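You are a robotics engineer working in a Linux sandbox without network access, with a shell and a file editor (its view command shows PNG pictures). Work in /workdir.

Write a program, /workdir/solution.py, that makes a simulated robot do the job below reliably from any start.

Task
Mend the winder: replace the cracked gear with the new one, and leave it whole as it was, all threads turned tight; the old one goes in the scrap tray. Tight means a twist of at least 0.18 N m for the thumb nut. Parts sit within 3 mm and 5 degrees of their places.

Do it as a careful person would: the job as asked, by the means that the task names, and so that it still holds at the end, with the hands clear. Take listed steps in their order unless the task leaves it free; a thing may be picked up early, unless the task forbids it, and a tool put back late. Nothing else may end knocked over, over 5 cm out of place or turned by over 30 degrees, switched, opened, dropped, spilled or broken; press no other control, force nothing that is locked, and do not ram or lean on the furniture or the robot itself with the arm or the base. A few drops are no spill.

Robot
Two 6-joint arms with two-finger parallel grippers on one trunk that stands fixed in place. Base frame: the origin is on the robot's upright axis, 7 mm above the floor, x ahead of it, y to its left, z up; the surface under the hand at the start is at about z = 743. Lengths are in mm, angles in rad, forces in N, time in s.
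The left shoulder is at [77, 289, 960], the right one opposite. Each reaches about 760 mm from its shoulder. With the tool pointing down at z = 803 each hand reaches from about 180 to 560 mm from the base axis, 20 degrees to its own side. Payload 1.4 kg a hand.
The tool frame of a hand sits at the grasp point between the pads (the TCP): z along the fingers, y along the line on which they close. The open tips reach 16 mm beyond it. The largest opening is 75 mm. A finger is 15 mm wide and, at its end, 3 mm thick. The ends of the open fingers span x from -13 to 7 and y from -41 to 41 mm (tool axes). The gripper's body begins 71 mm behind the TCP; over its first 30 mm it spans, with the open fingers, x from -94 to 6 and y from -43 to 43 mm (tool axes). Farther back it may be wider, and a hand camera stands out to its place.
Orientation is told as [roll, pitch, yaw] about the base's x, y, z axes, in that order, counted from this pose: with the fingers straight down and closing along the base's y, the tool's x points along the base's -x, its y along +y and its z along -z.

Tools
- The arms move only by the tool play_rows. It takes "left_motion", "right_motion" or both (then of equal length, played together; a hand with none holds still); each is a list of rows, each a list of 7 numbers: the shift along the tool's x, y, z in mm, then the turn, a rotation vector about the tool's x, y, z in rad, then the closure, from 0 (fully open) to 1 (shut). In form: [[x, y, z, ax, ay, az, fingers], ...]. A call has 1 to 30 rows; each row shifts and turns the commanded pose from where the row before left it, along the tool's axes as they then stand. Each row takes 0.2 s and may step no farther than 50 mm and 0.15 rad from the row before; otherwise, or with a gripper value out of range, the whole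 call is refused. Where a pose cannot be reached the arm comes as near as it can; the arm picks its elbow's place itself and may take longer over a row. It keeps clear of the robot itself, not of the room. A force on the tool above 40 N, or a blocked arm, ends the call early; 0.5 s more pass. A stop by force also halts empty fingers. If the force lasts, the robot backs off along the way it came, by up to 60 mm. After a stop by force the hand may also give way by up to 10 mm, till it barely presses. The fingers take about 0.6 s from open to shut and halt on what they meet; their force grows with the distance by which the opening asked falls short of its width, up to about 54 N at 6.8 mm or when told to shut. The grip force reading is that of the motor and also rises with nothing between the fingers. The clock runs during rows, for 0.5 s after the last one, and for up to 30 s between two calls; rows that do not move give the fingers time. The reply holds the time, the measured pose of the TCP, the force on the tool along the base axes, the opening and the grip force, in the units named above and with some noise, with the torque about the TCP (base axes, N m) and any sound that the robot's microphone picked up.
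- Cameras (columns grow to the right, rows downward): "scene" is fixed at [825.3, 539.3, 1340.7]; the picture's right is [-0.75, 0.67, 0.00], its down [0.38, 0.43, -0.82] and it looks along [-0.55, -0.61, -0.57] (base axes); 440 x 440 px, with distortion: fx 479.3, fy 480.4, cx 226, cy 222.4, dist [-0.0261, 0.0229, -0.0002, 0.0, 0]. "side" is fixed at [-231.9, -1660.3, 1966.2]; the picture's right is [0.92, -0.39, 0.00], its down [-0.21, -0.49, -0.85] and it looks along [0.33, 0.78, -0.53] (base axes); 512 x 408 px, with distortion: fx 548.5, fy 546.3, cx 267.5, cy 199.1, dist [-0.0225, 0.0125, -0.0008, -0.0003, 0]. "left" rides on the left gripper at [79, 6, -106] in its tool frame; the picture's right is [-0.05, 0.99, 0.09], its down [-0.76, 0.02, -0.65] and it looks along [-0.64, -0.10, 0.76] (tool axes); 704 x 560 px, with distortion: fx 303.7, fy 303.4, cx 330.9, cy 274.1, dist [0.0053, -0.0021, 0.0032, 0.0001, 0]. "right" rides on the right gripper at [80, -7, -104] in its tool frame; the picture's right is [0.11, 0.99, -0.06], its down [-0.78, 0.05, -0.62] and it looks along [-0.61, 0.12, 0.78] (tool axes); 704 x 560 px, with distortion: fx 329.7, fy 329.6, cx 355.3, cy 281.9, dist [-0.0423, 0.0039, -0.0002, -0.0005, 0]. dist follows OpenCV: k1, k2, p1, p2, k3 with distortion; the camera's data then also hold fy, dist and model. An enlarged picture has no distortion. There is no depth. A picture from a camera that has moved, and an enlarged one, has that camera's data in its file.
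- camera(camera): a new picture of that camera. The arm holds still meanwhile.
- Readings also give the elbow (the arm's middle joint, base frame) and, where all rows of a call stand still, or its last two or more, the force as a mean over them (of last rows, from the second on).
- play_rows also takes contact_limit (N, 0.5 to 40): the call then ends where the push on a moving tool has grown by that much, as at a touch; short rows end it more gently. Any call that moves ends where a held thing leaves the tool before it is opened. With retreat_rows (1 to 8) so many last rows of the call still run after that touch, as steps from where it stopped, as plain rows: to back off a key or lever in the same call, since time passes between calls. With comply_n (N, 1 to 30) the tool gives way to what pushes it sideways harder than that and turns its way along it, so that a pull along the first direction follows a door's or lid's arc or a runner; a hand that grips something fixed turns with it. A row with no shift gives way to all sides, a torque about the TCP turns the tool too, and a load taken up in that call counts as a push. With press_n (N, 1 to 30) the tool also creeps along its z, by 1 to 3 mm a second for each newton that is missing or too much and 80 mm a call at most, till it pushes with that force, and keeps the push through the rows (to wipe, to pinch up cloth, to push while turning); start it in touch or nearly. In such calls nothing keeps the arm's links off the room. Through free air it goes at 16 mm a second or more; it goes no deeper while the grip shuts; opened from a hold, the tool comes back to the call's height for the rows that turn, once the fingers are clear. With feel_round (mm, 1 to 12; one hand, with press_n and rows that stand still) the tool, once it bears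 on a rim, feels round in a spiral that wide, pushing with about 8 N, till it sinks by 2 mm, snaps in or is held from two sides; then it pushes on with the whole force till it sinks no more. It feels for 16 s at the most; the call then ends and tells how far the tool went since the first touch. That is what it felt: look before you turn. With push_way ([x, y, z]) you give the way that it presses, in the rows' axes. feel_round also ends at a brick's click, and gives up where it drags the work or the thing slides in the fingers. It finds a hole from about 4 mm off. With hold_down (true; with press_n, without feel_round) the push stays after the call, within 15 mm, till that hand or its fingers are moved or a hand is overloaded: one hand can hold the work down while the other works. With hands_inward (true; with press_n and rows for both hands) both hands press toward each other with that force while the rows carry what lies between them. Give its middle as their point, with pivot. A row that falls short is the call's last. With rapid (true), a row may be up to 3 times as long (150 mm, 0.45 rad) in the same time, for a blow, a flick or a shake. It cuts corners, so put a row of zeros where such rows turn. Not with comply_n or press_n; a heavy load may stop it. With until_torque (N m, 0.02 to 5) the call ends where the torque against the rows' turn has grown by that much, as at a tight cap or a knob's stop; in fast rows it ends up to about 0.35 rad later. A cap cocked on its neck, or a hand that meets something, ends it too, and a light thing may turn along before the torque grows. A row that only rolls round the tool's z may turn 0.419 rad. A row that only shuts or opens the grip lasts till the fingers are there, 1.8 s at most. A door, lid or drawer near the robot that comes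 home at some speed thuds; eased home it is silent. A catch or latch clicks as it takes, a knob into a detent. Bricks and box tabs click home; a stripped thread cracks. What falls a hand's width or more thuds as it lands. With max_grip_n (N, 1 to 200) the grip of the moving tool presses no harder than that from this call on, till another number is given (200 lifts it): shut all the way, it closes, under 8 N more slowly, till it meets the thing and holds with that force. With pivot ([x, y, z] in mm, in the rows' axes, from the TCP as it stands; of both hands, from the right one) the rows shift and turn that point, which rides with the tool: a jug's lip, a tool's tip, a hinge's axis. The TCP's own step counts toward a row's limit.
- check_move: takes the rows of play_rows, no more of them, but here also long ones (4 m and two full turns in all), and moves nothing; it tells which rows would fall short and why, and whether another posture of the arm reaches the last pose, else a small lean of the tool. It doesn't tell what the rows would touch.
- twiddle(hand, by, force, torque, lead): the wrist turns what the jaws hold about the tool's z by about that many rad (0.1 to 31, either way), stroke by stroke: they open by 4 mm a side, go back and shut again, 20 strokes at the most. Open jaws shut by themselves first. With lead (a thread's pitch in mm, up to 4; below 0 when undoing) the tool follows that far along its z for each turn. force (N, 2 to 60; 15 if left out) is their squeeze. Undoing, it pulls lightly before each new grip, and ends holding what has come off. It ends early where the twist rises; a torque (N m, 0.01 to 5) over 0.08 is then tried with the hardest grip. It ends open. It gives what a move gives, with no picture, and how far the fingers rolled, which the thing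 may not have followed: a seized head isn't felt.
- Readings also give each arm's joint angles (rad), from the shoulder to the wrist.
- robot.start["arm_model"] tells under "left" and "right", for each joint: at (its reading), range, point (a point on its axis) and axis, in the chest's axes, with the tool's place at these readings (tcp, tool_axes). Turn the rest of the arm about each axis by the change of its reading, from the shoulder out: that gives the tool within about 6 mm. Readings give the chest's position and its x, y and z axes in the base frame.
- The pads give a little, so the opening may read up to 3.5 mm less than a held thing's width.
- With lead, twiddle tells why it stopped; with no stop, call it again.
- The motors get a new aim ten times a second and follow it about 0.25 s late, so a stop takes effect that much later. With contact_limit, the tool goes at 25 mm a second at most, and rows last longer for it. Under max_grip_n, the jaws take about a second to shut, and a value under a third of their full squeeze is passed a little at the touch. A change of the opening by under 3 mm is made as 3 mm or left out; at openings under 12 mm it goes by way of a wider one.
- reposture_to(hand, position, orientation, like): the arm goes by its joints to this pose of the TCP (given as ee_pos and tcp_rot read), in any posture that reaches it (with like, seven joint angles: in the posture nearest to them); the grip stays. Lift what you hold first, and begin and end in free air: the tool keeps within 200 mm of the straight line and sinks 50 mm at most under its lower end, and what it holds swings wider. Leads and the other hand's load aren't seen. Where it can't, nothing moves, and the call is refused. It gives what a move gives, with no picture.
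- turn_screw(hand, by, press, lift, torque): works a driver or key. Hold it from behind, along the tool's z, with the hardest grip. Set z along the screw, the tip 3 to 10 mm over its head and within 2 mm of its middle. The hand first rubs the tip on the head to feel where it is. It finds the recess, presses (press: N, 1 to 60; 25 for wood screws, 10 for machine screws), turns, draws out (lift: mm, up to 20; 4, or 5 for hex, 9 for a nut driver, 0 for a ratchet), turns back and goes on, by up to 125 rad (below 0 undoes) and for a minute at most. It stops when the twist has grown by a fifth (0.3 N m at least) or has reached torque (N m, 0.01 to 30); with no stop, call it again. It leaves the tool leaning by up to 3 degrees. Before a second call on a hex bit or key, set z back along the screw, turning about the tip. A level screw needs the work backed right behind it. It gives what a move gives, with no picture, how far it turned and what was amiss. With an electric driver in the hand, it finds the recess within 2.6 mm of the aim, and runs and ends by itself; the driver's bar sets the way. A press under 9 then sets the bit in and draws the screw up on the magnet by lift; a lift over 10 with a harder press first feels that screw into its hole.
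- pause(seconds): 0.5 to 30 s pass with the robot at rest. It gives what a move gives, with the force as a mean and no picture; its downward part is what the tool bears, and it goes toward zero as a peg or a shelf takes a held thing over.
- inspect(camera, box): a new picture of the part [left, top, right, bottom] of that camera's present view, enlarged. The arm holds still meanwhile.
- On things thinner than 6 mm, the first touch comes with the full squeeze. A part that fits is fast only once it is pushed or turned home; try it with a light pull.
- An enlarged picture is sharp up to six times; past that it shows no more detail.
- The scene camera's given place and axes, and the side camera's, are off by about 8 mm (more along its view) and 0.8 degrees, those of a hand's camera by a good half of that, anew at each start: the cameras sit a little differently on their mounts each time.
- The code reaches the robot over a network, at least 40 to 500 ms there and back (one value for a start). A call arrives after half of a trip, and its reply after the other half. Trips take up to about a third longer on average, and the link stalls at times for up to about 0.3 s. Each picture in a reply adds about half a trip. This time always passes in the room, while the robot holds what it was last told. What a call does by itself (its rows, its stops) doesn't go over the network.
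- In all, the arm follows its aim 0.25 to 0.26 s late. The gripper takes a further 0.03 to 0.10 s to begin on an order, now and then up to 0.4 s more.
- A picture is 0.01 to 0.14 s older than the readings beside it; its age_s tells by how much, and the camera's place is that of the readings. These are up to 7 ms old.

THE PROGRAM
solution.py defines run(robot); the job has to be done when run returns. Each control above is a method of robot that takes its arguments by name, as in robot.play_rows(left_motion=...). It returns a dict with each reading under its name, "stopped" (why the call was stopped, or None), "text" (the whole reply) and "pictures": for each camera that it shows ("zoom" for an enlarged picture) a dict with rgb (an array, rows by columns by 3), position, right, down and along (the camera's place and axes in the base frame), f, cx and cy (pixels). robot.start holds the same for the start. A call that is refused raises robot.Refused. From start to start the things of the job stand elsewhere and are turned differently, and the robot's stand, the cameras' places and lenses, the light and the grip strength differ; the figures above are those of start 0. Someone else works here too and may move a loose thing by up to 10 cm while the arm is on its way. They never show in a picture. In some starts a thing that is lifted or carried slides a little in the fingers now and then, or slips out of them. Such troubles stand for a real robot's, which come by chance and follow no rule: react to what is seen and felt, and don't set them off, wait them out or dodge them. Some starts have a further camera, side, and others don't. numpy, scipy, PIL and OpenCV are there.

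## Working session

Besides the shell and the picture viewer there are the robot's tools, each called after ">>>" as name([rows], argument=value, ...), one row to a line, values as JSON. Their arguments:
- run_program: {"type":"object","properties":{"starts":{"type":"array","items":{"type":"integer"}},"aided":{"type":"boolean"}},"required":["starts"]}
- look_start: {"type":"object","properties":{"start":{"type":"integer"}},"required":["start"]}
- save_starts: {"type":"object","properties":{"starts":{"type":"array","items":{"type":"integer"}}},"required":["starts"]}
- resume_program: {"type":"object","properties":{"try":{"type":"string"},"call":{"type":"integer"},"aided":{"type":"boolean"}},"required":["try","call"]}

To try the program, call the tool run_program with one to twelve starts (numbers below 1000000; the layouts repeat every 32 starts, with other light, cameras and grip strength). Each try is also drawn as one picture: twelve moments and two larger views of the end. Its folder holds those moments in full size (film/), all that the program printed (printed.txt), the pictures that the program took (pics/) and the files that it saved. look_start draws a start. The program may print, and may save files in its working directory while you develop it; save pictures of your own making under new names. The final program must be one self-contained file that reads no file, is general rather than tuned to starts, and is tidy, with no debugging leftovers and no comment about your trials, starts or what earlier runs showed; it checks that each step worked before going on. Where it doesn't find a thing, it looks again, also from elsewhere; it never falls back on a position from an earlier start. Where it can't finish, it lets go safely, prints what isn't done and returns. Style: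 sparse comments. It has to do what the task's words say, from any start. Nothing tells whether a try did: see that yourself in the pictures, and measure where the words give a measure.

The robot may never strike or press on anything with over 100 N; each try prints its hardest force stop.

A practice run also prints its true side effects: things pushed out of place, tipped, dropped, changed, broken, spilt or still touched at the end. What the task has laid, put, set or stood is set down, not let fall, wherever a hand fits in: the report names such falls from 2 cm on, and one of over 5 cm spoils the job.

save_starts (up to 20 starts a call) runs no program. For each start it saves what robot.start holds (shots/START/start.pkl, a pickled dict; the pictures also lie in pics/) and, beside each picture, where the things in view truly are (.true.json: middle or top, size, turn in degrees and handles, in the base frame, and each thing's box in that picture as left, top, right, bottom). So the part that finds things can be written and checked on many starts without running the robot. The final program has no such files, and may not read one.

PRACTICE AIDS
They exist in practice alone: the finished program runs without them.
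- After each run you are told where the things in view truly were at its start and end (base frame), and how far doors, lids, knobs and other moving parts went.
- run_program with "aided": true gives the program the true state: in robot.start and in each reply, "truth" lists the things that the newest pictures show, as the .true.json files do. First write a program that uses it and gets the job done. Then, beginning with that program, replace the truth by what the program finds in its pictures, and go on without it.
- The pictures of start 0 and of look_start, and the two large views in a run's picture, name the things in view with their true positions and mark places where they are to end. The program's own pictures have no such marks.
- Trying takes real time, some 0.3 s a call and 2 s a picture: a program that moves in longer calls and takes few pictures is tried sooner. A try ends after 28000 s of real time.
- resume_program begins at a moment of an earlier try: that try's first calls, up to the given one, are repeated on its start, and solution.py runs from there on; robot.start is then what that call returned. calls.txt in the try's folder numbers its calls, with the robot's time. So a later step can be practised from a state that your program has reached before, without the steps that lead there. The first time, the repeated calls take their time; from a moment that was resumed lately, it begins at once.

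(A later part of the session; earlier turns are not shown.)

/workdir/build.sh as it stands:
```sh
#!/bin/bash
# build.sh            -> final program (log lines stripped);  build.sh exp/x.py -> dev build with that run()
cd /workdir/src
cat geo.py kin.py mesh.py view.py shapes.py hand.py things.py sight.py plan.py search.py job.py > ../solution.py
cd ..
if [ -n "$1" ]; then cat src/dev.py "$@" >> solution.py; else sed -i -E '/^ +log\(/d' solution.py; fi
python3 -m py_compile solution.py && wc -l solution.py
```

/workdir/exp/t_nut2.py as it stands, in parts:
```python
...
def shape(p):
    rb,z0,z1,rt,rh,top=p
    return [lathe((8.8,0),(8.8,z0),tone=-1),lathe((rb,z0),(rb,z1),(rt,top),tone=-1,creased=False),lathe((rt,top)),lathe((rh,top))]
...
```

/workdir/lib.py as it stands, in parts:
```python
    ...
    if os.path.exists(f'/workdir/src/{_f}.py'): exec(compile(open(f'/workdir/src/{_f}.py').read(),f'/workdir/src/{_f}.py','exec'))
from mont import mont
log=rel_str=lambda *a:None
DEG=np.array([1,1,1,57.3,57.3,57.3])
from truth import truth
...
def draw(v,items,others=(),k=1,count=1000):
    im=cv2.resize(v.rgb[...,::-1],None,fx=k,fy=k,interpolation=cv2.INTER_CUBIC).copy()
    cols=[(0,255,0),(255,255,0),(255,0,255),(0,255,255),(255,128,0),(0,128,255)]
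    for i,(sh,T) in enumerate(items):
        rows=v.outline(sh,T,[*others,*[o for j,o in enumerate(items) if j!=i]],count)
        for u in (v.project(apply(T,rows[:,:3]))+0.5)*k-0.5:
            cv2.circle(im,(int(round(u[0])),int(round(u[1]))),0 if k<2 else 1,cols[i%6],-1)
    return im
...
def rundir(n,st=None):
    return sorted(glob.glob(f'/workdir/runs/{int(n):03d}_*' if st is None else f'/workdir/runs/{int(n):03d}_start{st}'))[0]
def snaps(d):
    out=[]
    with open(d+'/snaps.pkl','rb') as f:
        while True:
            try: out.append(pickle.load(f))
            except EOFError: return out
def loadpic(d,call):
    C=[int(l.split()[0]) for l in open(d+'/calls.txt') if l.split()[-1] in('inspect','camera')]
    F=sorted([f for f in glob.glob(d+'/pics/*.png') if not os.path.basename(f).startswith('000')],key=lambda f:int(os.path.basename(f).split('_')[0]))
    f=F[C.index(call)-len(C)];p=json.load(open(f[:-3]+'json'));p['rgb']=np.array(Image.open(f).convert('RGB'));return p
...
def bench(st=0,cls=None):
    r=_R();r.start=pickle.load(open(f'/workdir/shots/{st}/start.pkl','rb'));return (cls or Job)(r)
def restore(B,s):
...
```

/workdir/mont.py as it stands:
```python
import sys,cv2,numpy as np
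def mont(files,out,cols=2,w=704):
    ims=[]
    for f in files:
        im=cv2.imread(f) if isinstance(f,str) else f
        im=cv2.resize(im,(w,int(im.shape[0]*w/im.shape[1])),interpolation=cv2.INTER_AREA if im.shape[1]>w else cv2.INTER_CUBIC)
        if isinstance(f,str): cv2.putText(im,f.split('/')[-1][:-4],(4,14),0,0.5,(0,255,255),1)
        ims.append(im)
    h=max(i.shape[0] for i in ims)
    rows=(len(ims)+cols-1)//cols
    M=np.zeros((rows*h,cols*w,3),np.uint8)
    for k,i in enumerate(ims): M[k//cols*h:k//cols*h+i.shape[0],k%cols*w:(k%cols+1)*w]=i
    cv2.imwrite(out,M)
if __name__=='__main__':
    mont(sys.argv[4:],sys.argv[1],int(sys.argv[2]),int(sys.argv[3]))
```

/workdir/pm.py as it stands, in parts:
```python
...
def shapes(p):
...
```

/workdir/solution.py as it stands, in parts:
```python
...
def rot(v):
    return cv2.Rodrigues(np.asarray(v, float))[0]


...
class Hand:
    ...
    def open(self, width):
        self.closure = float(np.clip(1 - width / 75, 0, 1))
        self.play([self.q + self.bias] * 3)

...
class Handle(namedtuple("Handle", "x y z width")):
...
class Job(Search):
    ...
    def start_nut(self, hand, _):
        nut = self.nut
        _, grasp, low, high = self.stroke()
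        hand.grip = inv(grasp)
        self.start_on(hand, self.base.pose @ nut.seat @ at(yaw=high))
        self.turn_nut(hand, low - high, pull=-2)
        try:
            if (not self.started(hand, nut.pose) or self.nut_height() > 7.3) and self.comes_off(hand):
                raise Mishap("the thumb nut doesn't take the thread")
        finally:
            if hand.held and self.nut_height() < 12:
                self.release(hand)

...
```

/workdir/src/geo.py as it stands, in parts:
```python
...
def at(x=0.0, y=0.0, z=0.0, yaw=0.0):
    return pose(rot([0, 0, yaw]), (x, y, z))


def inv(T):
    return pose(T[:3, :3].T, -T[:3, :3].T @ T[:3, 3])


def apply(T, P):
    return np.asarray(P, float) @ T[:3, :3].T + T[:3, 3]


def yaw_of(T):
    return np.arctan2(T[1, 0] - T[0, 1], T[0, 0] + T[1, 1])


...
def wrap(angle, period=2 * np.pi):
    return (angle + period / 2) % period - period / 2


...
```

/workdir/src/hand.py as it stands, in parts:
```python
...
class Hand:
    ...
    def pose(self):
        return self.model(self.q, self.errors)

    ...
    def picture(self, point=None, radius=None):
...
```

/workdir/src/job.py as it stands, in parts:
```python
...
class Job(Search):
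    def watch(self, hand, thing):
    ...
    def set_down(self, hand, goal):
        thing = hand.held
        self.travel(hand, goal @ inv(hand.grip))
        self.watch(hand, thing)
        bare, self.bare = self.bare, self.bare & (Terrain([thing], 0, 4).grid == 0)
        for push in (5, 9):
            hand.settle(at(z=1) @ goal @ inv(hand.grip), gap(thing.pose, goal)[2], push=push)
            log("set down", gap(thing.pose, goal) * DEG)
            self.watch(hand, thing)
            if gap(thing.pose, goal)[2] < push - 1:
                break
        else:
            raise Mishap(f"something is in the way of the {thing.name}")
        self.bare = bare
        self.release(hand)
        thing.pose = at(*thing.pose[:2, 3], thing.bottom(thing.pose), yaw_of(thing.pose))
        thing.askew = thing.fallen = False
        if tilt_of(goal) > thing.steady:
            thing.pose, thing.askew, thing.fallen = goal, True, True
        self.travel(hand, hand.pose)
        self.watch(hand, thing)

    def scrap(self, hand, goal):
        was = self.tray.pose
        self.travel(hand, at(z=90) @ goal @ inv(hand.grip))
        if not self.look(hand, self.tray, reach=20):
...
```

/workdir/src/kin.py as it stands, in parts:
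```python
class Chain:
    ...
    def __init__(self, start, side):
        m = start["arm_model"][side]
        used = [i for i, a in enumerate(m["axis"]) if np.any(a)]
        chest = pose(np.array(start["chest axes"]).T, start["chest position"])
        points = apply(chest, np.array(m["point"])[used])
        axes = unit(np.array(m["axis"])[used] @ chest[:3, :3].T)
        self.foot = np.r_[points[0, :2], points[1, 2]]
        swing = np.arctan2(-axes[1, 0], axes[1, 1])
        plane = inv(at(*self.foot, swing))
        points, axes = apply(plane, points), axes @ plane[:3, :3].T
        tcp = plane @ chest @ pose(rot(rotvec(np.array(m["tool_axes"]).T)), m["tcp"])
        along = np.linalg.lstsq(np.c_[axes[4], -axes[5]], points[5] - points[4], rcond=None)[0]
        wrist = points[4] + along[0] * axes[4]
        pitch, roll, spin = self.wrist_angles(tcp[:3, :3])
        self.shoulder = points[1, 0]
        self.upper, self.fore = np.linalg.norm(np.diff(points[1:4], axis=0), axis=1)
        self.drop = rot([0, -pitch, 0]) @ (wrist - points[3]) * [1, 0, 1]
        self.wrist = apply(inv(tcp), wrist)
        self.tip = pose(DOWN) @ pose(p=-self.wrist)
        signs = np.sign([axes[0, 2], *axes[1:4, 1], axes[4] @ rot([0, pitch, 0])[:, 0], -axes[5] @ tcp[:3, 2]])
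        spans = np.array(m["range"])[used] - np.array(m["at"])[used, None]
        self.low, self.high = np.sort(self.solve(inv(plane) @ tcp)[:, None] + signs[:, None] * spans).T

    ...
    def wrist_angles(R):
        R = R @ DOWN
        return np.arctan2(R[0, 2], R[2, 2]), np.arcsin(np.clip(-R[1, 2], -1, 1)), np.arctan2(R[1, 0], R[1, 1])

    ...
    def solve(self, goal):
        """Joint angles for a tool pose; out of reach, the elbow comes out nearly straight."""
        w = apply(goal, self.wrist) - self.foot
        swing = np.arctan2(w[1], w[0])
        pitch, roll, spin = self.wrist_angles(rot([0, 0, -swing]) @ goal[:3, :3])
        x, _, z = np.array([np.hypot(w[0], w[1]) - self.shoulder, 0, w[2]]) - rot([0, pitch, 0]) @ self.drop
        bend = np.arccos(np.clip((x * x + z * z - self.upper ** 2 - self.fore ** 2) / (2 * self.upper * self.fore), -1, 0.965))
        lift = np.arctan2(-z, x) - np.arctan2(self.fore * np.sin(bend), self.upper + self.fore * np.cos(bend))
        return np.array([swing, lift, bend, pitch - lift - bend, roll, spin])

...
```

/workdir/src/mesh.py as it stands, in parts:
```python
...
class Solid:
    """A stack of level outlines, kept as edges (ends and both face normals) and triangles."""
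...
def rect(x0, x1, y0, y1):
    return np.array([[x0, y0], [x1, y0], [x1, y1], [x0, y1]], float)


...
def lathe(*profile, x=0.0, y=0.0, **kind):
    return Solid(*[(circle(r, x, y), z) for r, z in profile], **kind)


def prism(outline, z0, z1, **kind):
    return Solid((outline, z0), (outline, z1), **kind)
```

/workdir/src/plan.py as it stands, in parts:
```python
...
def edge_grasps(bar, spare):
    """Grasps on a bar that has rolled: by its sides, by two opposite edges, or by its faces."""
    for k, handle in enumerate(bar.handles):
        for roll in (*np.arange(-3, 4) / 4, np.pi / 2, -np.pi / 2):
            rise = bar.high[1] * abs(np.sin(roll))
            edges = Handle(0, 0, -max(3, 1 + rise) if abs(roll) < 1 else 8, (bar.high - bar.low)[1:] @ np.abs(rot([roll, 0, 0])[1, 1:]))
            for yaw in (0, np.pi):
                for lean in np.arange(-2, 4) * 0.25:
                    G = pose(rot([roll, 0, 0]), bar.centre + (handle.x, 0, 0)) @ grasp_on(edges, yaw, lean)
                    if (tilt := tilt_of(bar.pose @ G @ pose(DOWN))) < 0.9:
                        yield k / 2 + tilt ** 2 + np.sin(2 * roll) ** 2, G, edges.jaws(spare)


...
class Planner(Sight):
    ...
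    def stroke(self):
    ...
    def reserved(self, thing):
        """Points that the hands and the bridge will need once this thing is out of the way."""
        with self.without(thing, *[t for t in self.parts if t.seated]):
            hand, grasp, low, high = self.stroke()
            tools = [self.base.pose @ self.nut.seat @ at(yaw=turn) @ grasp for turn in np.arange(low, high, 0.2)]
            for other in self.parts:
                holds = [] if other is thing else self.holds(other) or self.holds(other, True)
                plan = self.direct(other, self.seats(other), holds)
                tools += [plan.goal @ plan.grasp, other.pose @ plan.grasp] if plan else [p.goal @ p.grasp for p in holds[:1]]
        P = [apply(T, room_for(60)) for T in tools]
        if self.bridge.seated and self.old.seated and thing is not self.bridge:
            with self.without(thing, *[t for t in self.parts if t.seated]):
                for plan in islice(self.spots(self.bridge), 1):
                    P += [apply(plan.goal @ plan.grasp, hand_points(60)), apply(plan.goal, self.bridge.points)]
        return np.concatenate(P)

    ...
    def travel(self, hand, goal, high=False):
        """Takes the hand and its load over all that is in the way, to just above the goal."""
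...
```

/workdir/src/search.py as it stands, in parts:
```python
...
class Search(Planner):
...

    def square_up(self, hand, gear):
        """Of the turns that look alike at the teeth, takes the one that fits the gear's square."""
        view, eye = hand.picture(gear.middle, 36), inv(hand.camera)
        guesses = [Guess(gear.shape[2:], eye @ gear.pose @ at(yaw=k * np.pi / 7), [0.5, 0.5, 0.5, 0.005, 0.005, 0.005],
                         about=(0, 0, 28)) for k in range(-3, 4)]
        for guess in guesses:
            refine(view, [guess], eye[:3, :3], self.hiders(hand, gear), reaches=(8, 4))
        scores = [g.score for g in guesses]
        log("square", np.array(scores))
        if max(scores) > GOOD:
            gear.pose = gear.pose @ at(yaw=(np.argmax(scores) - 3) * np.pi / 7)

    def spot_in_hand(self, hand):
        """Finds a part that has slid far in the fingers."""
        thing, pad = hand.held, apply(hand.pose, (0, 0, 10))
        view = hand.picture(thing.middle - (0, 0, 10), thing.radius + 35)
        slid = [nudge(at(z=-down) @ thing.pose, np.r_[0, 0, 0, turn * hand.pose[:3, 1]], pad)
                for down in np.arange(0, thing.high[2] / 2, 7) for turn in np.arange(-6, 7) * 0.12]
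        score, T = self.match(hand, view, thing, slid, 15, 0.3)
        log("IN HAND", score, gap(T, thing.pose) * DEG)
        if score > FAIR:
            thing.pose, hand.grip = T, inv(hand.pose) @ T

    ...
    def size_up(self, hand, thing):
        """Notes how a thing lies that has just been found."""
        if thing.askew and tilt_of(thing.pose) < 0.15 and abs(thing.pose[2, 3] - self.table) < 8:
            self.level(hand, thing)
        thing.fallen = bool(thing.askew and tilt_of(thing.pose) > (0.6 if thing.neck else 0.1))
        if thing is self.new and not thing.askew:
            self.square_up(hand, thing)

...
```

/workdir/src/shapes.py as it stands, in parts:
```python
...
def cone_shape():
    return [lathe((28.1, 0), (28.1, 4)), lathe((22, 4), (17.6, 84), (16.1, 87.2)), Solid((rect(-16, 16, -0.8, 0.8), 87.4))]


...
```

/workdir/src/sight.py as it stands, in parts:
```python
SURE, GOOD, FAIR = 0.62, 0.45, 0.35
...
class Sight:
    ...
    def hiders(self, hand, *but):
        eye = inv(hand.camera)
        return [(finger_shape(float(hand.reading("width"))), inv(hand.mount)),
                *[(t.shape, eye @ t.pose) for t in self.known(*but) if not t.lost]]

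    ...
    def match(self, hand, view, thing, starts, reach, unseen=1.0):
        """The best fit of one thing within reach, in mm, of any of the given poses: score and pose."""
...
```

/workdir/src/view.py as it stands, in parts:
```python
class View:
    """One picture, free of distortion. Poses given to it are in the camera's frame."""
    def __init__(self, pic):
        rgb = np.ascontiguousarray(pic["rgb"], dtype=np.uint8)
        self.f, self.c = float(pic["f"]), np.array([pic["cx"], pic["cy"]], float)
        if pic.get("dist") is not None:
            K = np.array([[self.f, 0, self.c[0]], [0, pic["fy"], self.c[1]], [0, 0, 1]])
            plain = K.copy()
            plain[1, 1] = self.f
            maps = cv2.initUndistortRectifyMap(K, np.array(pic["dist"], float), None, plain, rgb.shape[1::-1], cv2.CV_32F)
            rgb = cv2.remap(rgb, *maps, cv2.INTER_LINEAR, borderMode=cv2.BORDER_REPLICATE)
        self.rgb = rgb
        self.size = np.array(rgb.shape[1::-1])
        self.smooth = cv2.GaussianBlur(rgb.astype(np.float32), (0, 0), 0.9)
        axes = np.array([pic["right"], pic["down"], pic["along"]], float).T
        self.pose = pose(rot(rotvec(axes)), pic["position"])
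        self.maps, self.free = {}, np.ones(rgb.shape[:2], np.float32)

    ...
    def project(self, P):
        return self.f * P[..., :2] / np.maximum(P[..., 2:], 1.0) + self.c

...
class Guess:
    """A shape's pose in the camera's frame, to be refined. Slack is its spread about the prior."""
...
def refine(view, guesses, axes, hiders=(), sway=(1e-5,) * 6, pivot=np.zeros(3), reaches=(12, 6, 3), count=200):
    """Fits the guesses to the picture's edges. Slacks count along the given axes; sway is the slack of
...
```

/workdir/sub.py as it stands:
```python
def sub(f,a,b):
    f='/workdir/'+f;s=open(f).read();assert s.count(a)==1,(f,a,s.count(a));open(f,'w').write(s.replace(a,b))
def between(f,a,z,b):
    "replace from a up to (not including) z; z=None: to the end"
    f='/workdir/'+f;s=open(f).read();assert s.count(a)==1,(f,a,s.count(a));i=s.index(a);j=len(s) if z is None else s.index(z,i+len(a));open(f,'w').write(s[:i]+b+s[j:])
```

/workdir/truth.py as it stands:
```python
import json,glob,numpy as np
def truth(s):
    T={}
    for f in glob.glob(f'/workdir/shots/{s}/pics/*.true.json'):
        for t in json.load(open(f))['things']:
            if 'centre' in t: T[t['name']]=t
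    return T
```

View /tmp/m.png

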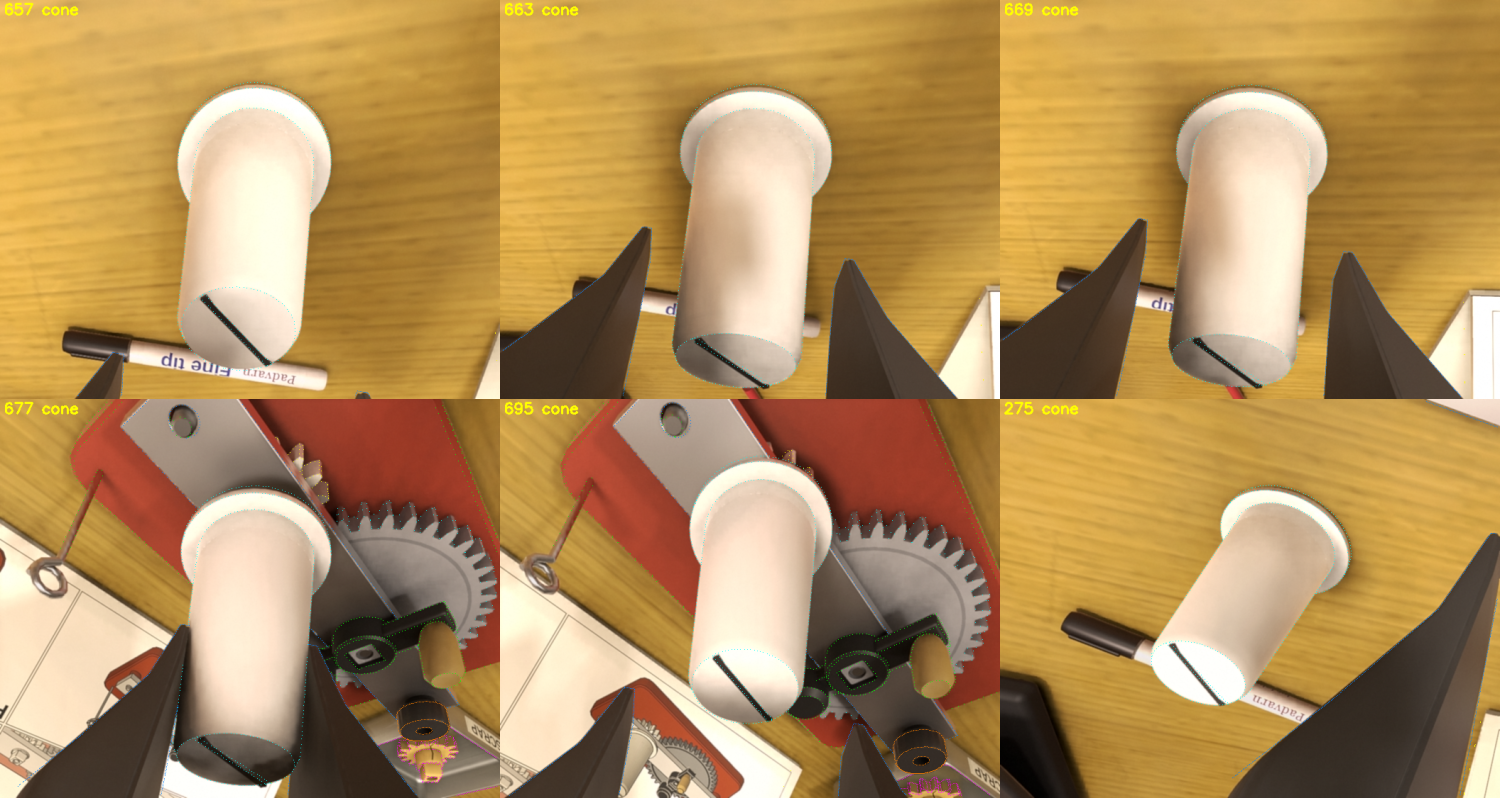

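```bash
cd /workdir && cat src/mesh.py | sed -n 1,60p; cat > /tmp/t17.py <<'E'
from lib import *
cases=[]
for d in sorted(glob.glob('/workdir/runs/032*')):
    st=int(d.split('start')[-1]);B=bench(st%32)
    S=[s for s in snaps(d) if s['tag']=='cone' and s['truth'].get('winding cone',{}).get('call')==s['call']]
    cases+=[(B,s,View(loadpic(d,s['call']))) for s in S[::4]]
print(len(cases))
for name,slit in [('old',cone_shape()[2])]+[((w,a,b),prism(rect(-16,16,-w,w),a,b,tone=-1,creased=False)) for w,a,b in ((.8,87.2,87.5),(.8,87,88),(1.1,87.2,87.6))]:
    e=[];sc=[];rng=np.random.default_rng(0)
    for B,s,v in cases:
        h=restore(B,s);B.cone.shape=cone_shape()[:2]+[slit]
        tr=np.radians(s['truth']['winding cone']['yaw']-s['truth']['wool winder base']['yaw'])
        T0=B.cone.pose@at(yaw=wrap(tr-yaw_of(inv(B.base.pose)@B.cone.pose),np.pi)+rng.normal()*.08)
        x,T=B.match(h,v,B.cone,[T0],8);sc.append(x)
        e.append(np.degrees(wrap(yaw_of(inv(B.base.pose)@T)-tr,np.pi)))
    print(name,np.quantile(np.abs(e),[.5,.8,.95,1]),np.mean(sc).round(3),np.min(sc).round(2))
E
./py /tmp/t17.py 2>&1 | head
```

```text
def unit(v):
    return v / np.maximum(np.linalg.norm(v, axis=-1, keepdims=True), 1e-9)


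class Solid:
    """A stack of level outlines, kept as edges (ends and both face normals) and triangles."""

    def __init__(self, *levels, tone=0, drawn=True, creased=True):
        R = np.array([np.c_[o, np.full(len(o), float(z))] for o, z in levels])
        nxt = np.roll(R, -1, 1)
        up = np.tile([0.0, 0, 1], (1, R.shape[1], 1))
        side = unit(np.cross(nxt[1:] - R[:-1], R[1:] - nxt[:-1]))
        N = np.concatenate([-up if len(R) > 1 else up, side, up])
        level = np.stack([R, nxt, N[:-1], N[1:]], 2)
        rising = np.stack([R[:-1], R[1:], np.roll(side, 1, 1), side], 2)
        self.edges = np.concatenate([level, rising]).reshape(-1, 4, 3)
        self.sharp = (np.sum(self.edges[:, 2] * self.edges[:, 3], 1) < 0.8) & creased | (len(R) == 1)
        mid = np.broadcast_to(R.mean(1, keepdims=True), R.shape)
        faces = [(R[:-1], nxt[:-1], nxt[1:]), (R[:-1], nxt[1:], R[1:])]
        if len(R) > 1:
            faces += [(mid[:1], nxt[:1], R[:1]), (mid[-1:], R[-1:], nxt[-1:])]
        self.faces = np.concatenate([np.stack(f, 2) for f in faces]).reshape(-1, 3, 3)
        self.low, self.high = R.min((0, 1)), R.max((0, 1))
        self.tone, self.drawn = tone, drawn

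    def hides(self, eye, P):
        rays = P - eye
        with np.errstate(divide="ignore", invalid="ignore"):
            t0, t1 = (self.low - eye) / rays, (self.high - eye) / rays
        near = np.minimum(t0, t1).max(1) < np.minimum(np.maximum(t0, t1).min(1), 1)
        if not near.any() or not len(self.faces):
            return np.zeros(len(P), bool)
        F = self.faces - eye
        normals = np.cross(F, np.roll(F, -1, 1))
        volume = np.sum(normals[:, 0] * F[:, 2], 1)
        front = volume < -1e-6
        k = (normals[front] / volume[front, None, None]) @ rays[near].T
        near[near] = ((k.min(1) >= 0) & (k.sum(1) > 1.001)).any(0)
        return near


def circle(r, x=0.0, y=0.0, n=40):
    a = np.arange(n) * 2 * np.pi / n
    return np.c_[x + r * np.cos(a), y + r * np.sin(a)]


def rect(x0, x1, y0, y1):
    return np.array([[x0, y0], [x1, y0], [x1, y1], [x0, y1]], float)


def square(h):
    return rect(-h, h, -h, h)


def rounded(hx, hy, r, n=5):
    a = np.linspace(0, np.pi / 2, n)
    corners = [(1, 1), (-1, 1), (-1, -1), (1, -1)]
    return np.concatenate([np.c_[sx * (hx - r) + r * np.cos(a + k * np.pi / 2),
84
old [ 0.68  4.24  6.72 10.65] 0.61 0.31
(0.8, 87.2, 87.5) [ 0.75  3.77  6.21 11.98] 0.577 0.25
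(0.8, 87, 88) [ 0.66  2.95  4.47 12.25] 0.639 0.29
(1.1, 87.2, 87.6) [ 0.84  3.21  5.11 12.35] 0.588 0.26
```

```bash
cd /workdir && sed -i 's/for name,slit in .*/for name,slit in [((l,w,a,b,t),prism(rect(-l,l,-w,w),a,b,tone=t,creased=False)) for l,w,a,b,t in ((16,.8,87.2,88.4,-1),(16,.7,87.2,88.0,-1),(16,.8,87.8,88.4,-1),(16,.8,88,88.8,-1),(16,.8,87.2,88.4,0),(17,.6,87.2,88.4,-1))]:/' /tmp/t17.py; ./py /tmp/t17.py 2>&1 | head; ./py - <<'E'
from lib import *
d=rundir(32,265);B=bench(9)
ims=[]
for c in (657,669,677):
    s=[s for s in snaps(d) if s['call']==c][0];h=restore(B,s);v=View(loadpic(d,c))
    u=v.project(apply(inv(h.camera)@B.cone.pose,(0,0,87))).astype(int)
    T=B.cone.pose@at(yaw={657:0,669:-.09,677:-.09}[c])
    im=draw(v,[(B.cone.shape,inv(h.camera)@T)],k=3,count=500)
    ims.append(cv2.copyMakeBorder(im,0,200,0,0,0)[3*u[1]-200:3*u[1]+200,3*u[0]-300:3*u[0]+300])
mont(ims,'/tmp/m.png',3,550)
E
```

```text
84
(16, 0.8, 87.2, 88.4, -1) [ 0.29  0.64  1.55 10.86] 0.637 0.24
(16, 0.7, 87.2, 88.0, -1) [ 0.55  1.81  3.98 12.88] 0.613 0.25
(16, 0.8, 87.8, 88.4, -1) [ 0.3   0.6   0.96 11.96] 0.659 0.23
(16, 0.8, 88, 88.8, -1) [ 0.47  1.14  2.33 12.06] 0.654 0.2
(16, 0.8, 87.2, 88.4, 0) [ 0.29  0.79  4.33 12.74] 0.638 0.25
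(17, 0.6, 87.2, 88.4, -1) [ 0.29  0.62  1.69 10.18] 0.636 0.21
```

View /tmp/m.png

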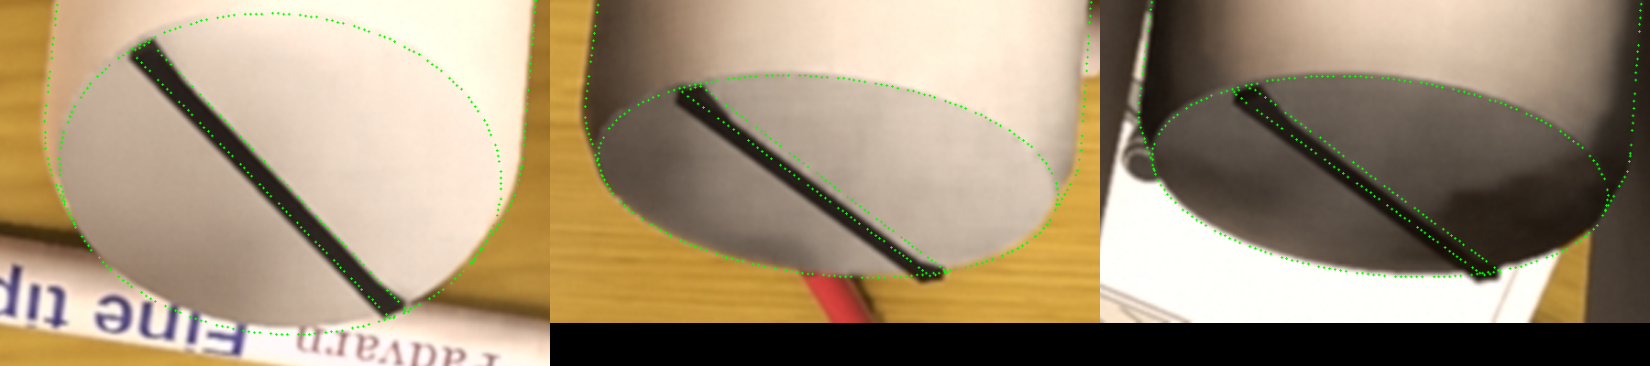

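```bash
cd /workdir && cat > /tmp/e.py <<'E'
from sub import *
sub('src/shapes.py','''    return [lathe((28.1, 0), (28.1, 4)), lathe((22, 4), (17.6, 84), (16.1, 87.2)), Solid((rect(-16, 16, -0.8, 0.8), 87.4))]''',
'''    slit = prism(rect(-16, 16, -0.8, 0.8), 87.8, 88.4, tone=-1, creased=False)
    return [lathe((28.1, 0), (28.1, 4)), lathe((22, 4), (17.6, 84), (16.1, 87.2)), slit]''')
between('src/search.py','    def square_up(','    def spot_in_hand','''    def square_up(self, hand, thing):
        """Of the turns that look alike otherwise, takes the one that fits the gear's square or the cone's slit."""
        count, slack = (25, 0.1) if thing is self.cone else (7, 0.005)
        view, eye = hand.picture(thing.middle, thing.radius), inv(hand.camera)
        guesses = [Guess(thing.shape[2:], eye @ thing.pose @ at(yaw=turn), [0.5, 0.5, 0.5, 0.005, 0.005, slack], about=(0, 0, 28))
                   for turn in wrap(np.arange(count) * np.pi / count, np.pi)]
        for guess in guesses:
            refine(view, [guess], eye[:3, :3], self.hiders(hand, thing), reaches=(8, 4))
        best = max(guesses, key=lambda g: g.score)
        log("square", np.array([g.score for g in guesses]))
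        if best.score > GOOD:
            thing.pose = thing.pose @ at(yaw=yaw_of(inv(eye @ thing.pose) @ best.pose))

''')
sub('src/search.py','if thing is self.new and not thing.askew:','if thing in (self.new, self.cone) and not thing.askew:')
sub('src/job.py','''        self.travel(hand, hand.pose)
        self.watch(hand, thing)

''','''        self.travel(hand, hand.pose)
        self.watch(hand, thing)
        if thing is self.cone and not thing.fallen:
            self.square_up(hand, thing)

''')
E
./py /tmp/e.py; cat > /tmp/t18.py <<'E'
from lib import *
import lib
out=[];rng=np.random.default_rng(0)
L=[];lib.log=lambda *a:L.append(a)
for d in sorted(glob.glob('/workdir/runs/03[12]*')):
    st=int(d.split('start')[-1]);B=bench(st%32);S=snaps(d)
    for p,s in zip(S,S[1:]):
        if s['tag']=='cone' and p['held']=='cone' and not s['held']:
            h=restore(B,s);v=View(loadpic(d,s['call']));h.picture=lambda *a:v
            tr=np.radians(s['truth']['winding cone']['yaw']-s['truth']['wool winder base']['yaw'])
            B.cone.pose=B.cone.pose@at(yaw=rng.uniform(0,3));B.square_up(h,B.cone)
            out.append('%.0f/%.0f'%(np.degrees(wrap(yaw_of(inv(B.base.pose)@B.cone.pose)-tr,np.pi)),100*L[-1][1].max()))
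print(*out)
E
./py /tmp/t18.py 2>&1 | head
```

```text
-0/90 -0/90 -0/90 -0/90 -0/89 -0/89 0/87 0/87 -0/94 -0/84 -1/89 -1/88 -0/84 -1/84 -0/82 0/88 -0/90 1/89 0/84 -1/87 -0/89 -0/91 -1/87 -1/88 -0/87 -0/86 0/93 -1/83 0/84 0/89 0/90 0/85 -0/89 0/88 1/87 1/91 -0/91 -1/92 -1/91 -0/90 -0/91 -0/89 -0/90 -1/89 -1/91 -0/89 -0/91
```

```bash
cd /workdir && f(){ grep -v LEARN runs/032_start$1/log.txt | awk -F'[][]' -v a=$2 -v b=$3 '$2>=a && $2<=b' | sed -E 's/W [0-9.]+ \[[^]]*\]//' | cut -c1-190; echo; }; f 268 566 578; f 205 374 384; f 260 478 500
```

```text
[568] LOOK right crank True M 0.54 [-0.2 0.1 -0. 0.1 0.1 -0. ] [163.6 86.5 0.2] y7.4 t0.3 TRUE [163 86 0] y8 t0
[568] reach miss [6.9 3.83 6.97 0.56 -1.23 0.23]
[571] LOOK right crank True M 0.58 [0.1 0.6 -0.2 0. 0. 0. ] [163.3 86.9 0. ] y7.5 t0.3 TRUE [163 86 0] y8 t0
[571] reach miss [3.67 0.13 3.29 0.25 -0.51 -0.14]
[573] MISHAP the fingers missed the crank
[578] LOOK left scrap tray True M 0.79 [-2.2 -2.2 -3.4 -0. -0.8 0.6] [-214.2 49. -1.4] y-175.1 t0.4 TRUE [-214 51 0] y5 t0

[374] LOOK left thumb nut True  M 0.58 [0. 0.1 -0.1 0. 0. 0. ] [-101.6 -0.1 51. ] y91.3 t0.3 TRUE [-102 -1 51] y0 t1
[374] line up [-0.03 -0.44 -1.68 -0.22 -0.23 -0.39] [8. 29. 16. 16. 24. 13.] [1. 3. -12. 9. 1. 18.]
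[377] LOOK left thumb nut True  M 0.54 [-1.1 -0.8 0. -5.2 6.6 -0.8] [-102.4 0.2 48.7] y90.7 t7.9 TRUE [-102 2 47] y-9 t7
[377] START ON thumb nut [0.14 0.45 7.71 -4.93 6.19 -0.94] [-0.4 -1.2 1.9]
[378] turn -3.2 True [6.56 3.97 -0.57] 3.09 [-0.07 -0.04 0.01] [-1.8 0.8 0.4]
[379] LOOK left thumb nut True  M 0.59 [0.1 0.2 0.2 -0.4 0.4 1.1] [-98.3 -0.9 48. ] y-91.5 t6.5 TRUE [-98 0 47] y167 t6
[379] START ON thumb nut [0.12 -3.81 7.01 3.15 -5.72 0.68] [-1.8 0.8 0.4]
[381] LOOK left thumb nut True  M 0.56 [-0.9 -0.3 -0.1 -1.3 3.7 1.4] [-101.2 -0.3 58. ] y-90.4 t3.3 TRUE [-101 0 57] y168 t3
[381] pull [0.82 2.92 10.15 0.96 0.35 -0.07] 7.01128160829046 16.985481443727053
[382] MISHAP the thumb nut doesn't take the thread

[478] LOOK right thumb nut True  M 0.58 [0.1 -0.4 1.4 -1.4 -1.1 1.8] [-101.2 1.9 48.7] y92.8 t8.3 TRUE [-100 2 47] y-73 t9
[478] START ON thumb nut [1.89 0.81 7.65 5.66 6.01 1.15] [0.3 0.6 -0.8]
[481] LOOK right thumb nut False  M 0.22 [4.1 -3.9 -0.2 -3.4 -3.2 -0.2] [-104.9 -0.5 63.2] y91.8 t0.3 TRUE [-103 0 59] y-77 t19
[482] LOOK right thumb nut False  M 0.24 [3.6 -3.1 -0.8 -2.6 -2.9 0.4] [-104.9 -0.6 63.2] y91.8 t0.3 TRUE [-103 0 59] y-77 t19
[483] IN HAND 0.5288754798528367 [3.37 -2.47 0.12 -12.26 -15.49 5. ]
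[483] MISHAP the thumb nut slid in the fingers
[485] LOOK right thumb nut True  M 0.53 [-0. 0.1 -0.1 -0. 0.1 -0.4] [-101.3 -0.2 61.7] y79.9 t0.2 TRUE [-101 -1 62] y-86 t0
[488] LOOK right thumb nut True  M 0.55 [0. -0. 0. -0.1 0. -0.6] [-100.2 0.3 52.9] y79.4 t0.3 TRUE [-100 1 53] y-86 t0
[488] line up [1.5 -1.08 0.18 -0.32 -0.05 -0.83] [8. 34. 20. 22. 22. 18.] [-2. -0. -11. 6. 2. -0.]
[491] LOOK right thumb nut True  M 0.49 [-0.1 0. -0. -0. 0.1 0.1] [-101.5 -0.5 52.9] y80.1 t0.2 TRUE [-101 -1 53] y-85 t1
[491] line up [0.03 -0.77 0.24 0.03 0.2 -0.12] [8. 35. 17. 20. 22. 19.] [-2. 1. -12. 8. 0. 1.]
[494] LOOK right thumb nut True  M 0.43 [-0.6 -1. -0.5 -6.8 -1.2 -3.4] [-102.2 -0.4 49.1] y77.0 t6.4 TRUE [-103 1 47] y-83 t7
[494] START ON thumb nut [-0.4 -0.14 8.14 -6.36 -0.97 -3.23] [1.1 0.5 1.3]
[495] turn -1.9 True [-10.71 5.26 1.03] -1.897 [-0.06 -0.04 0.03] [-0.4 -0.8 -0.8]
[496] LOOK right thumb nut True  M 0.47 [0. -0. 0. 0.4 1.1 -1.2] [-102.7 5.2 48.5] y-32.9 t6.7 TRUE [-102 6 47] y168 t7
[496] START ON thumb nut [3.08 4.31 7.54 1.79 6.45 -1.19] [-0.4 -0.8 -0.8]
[498] LOOK right thumb nut True  M 0.50 [-0.2 -0.2 0.2 0.3 -0.8 0.8] [-102.8 5.2 61.4] y-32.0 t6.0 TRUE [-102 6 60] y168 t7
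[498] pull [0.11 0.22 12.63 -0.11 0.01 -0.02] 7.538035736970869 20.39660501618414
[499] MISHAP the thumb nut doesn't take the thread
```

```bash
cd /workdir && python3 - <<'E'
f='src/geo.py';s=open(f).read()
open(f,'w').write('"""Mends the wool winder: takes it apart, scraps the cracked gear, fits the new one and builds it up again."""\n'+s)
E
./build.sh; python3 -m pyflakes solution.py 2>&1 | head; grep -nE "log\(|DEG|rel_str|truth|open\(" solution.py | grep -v "hand.open\|def open\|np.log" | head; grep -c '"""' solution.py; grep -n "#" solution.py; awk 'length>130' solution.py | wc -l; awk 'length>120' solution.py | wc -l; python3 - <<'E'
import ast,re
src=open('/workdir/solution.py').read();t=ast.parse(src)
names=[n.name for n in ast.walk(t) if isinstance(n,(ast.FunctionDef,ast.ClassDef))]+[a.name for n in ast.walk(t) if isinstance(n,ast.ImportFrom) for a in n.names]+[x.id for n in t.body if isinstance(n,ast.Assign) for tg in n.targets for x in ast.walk(tg) if isinstance(x,ast.Name)]
print('unused',[n for n in names if len(re.findall(r'\b'+n+r'\b',src))<2])
for f in ast.walk(t):
    if isinstance(f,ast.FunctionDef):
        st={x.id for x in ast.walk(f) if isinstance(x,ast.Name) and isinstance(x.ctx,ast.Store)}|{a.arg for a in f.args.args}
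        ld={x.id for x in ast.walk(f) if isinstance(x,ast.Name) and isinstance(x.ctx,ast.Load)}
        u=st-ld-{'_','self'}
        if u: print(f.name,u)
at={x.attr for x in ast.walk(t) if isinstance(x,ast.Attribute) and isinstance(x.ctx,ast.Store)}-{x.attr for x in ast.walk(t) if isinstance(x,ast.Attribute) and isinstance(x.ctx,ast.Load)}
print(at)
import builtins,symtable
top=symtable.symtable(src,'s','exec');G={s.get_name() for s in top.get_symbols() if s.is_assigned() or s.is_imported()}
def w(tb):
    for s in tb.get_symbols():
        if s.is_global() and s.get_name() not in G and not hasattr(builtins,s.get_name()): print('undefined',s.get_name())
    for c in tb.get_children(): w(c)
w(top)
E
```

```text
1951 solution.py
python3.13: No module named pyflakes
87
453:    # Its sides mirror what lies beside them, so only the top is looked for.
537:        # Joint offsets, sag of the three bends, place of the arm's foot, and play that changes on the way.
1188:                # A part that stays lying has to lie across the arm, where the wrist can tip it.
1360:            # The bridge looks much the same end for end, and shifted along itself.
3
31
unused []
__init__ {'roll', 'spin'}
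reserved {'hand'}
{'rgb'}
```

```bash
cd /workdir && cat > /tmp/e.py <<'E'
from sub import *
sub('src/kin.py','        pitch, roll, spin = self.wrist_angles(tcp[:3, :3])\n','        pitch = self.wrist_angles(tcp[:3, :3])[0]\n')
sub('src/plan.py','            hand, grasp, low, high = self.stroke()','            _, grasp, low, high = self.stroke()')
sub('src/view.py','        self.rgb = rgb\n','')
sub('lib.py','from mont import mont\n','''from mont import mont
View.rgb=property(lambda s:s.__dict__.get('_rgb',s.smooth.clip(0,255).astype(np.uint8)),lambda s,v:s.__dict__.update(_rgb=v))
''')
sub('src/kin.py','''        bend = np.arccos(np.clip((x * x + z * z - self.upper ** 2 - self.fore ** 2) / (2 * self.upper * self.fore), -1, 0.965))
''','''        stretch = (x * x + z * z - self.upper ** 2 - self.fore ** 2) / (2 * self.upper * self.fore)
        bend = np.arccos(np.clip(stretch, -1, 0.965))
''')
sub('src/plan.py','''            rise = bar.high[1] * abs(np.sin(roll))
            edges = Handle(0, 0, -max(3, 1 + rise) if abs(roll) < 1 else 8, (bar.high - bar.low)[1:] @ np.abs(rot([roll, 0, 0])[1, 1:]))
''','''            rise, width = bar.high[1] * abs(np.sin(roll)), (bar.high - bar.low)[1:] @ np.abs(rot([roll, 0, 0])[1, 1:])
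            edges = Handle(0, 0, -max(3, 1 + rise) if abs(roll) < 1 else 8, width)
''')
sub('src/search.py','''        guesses = [Guess(thing.shape[2:], eye @ thing.pose @ at(yaw=turn), [0.5, 0.5, 0.5, 0.005, 0.005, slack], about=(0, 0, 28))
''','''        slack = [0.5, 0.5, 0.5, 0.005, 0.005, play]
        guesses = [Guess(thing.shape[2:], eye @ thing.pose @ at(yaw=turn), slack, about=(0, 0, 28))
''')
sub('src/search.py','count, slack = (25','count, play = (25')
E
./py /tmp/e.py; ./build.sh; awk 'length>128' solution.py; cp -r src old/src33; cp solution.py old/final33.py
```

```text
1952 solution.py
                   for T in [starts[0], *self.scan(hand, view, thing.shape, starts, reach, scale, hiders * (len(starts) < 99), keep)]]
        return [(tilt_of(G @ pose(DOWN)) + 2 * abs(roll), nudge(G, np.r_[[0] * 5, roll], np.r_[thing.neck[:3]]), thing.neck.jaws(spare))
        return [Plan(0, hand, inv(hand.grip), thing.jaws, thing.pose)] if hand else self.options(thing, thing.pose, None, cramped)
        return min((p for goal in goals for p in self.options(thing, goal, choices, cramped)), key=lambda p: p.cost, default=None)
        spin = {self.new: wrap(-wheel * 40 / 14, np.pi / 7), self.crank: wrap(wheel, np.pi / 2), self.cone: wrap(gear, np.pi / 2)}
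            if score > (SURE if thing.large or not self.in_sight(hand, thing) else GOOD) and self.colour_fits(hand, view, thing):
```

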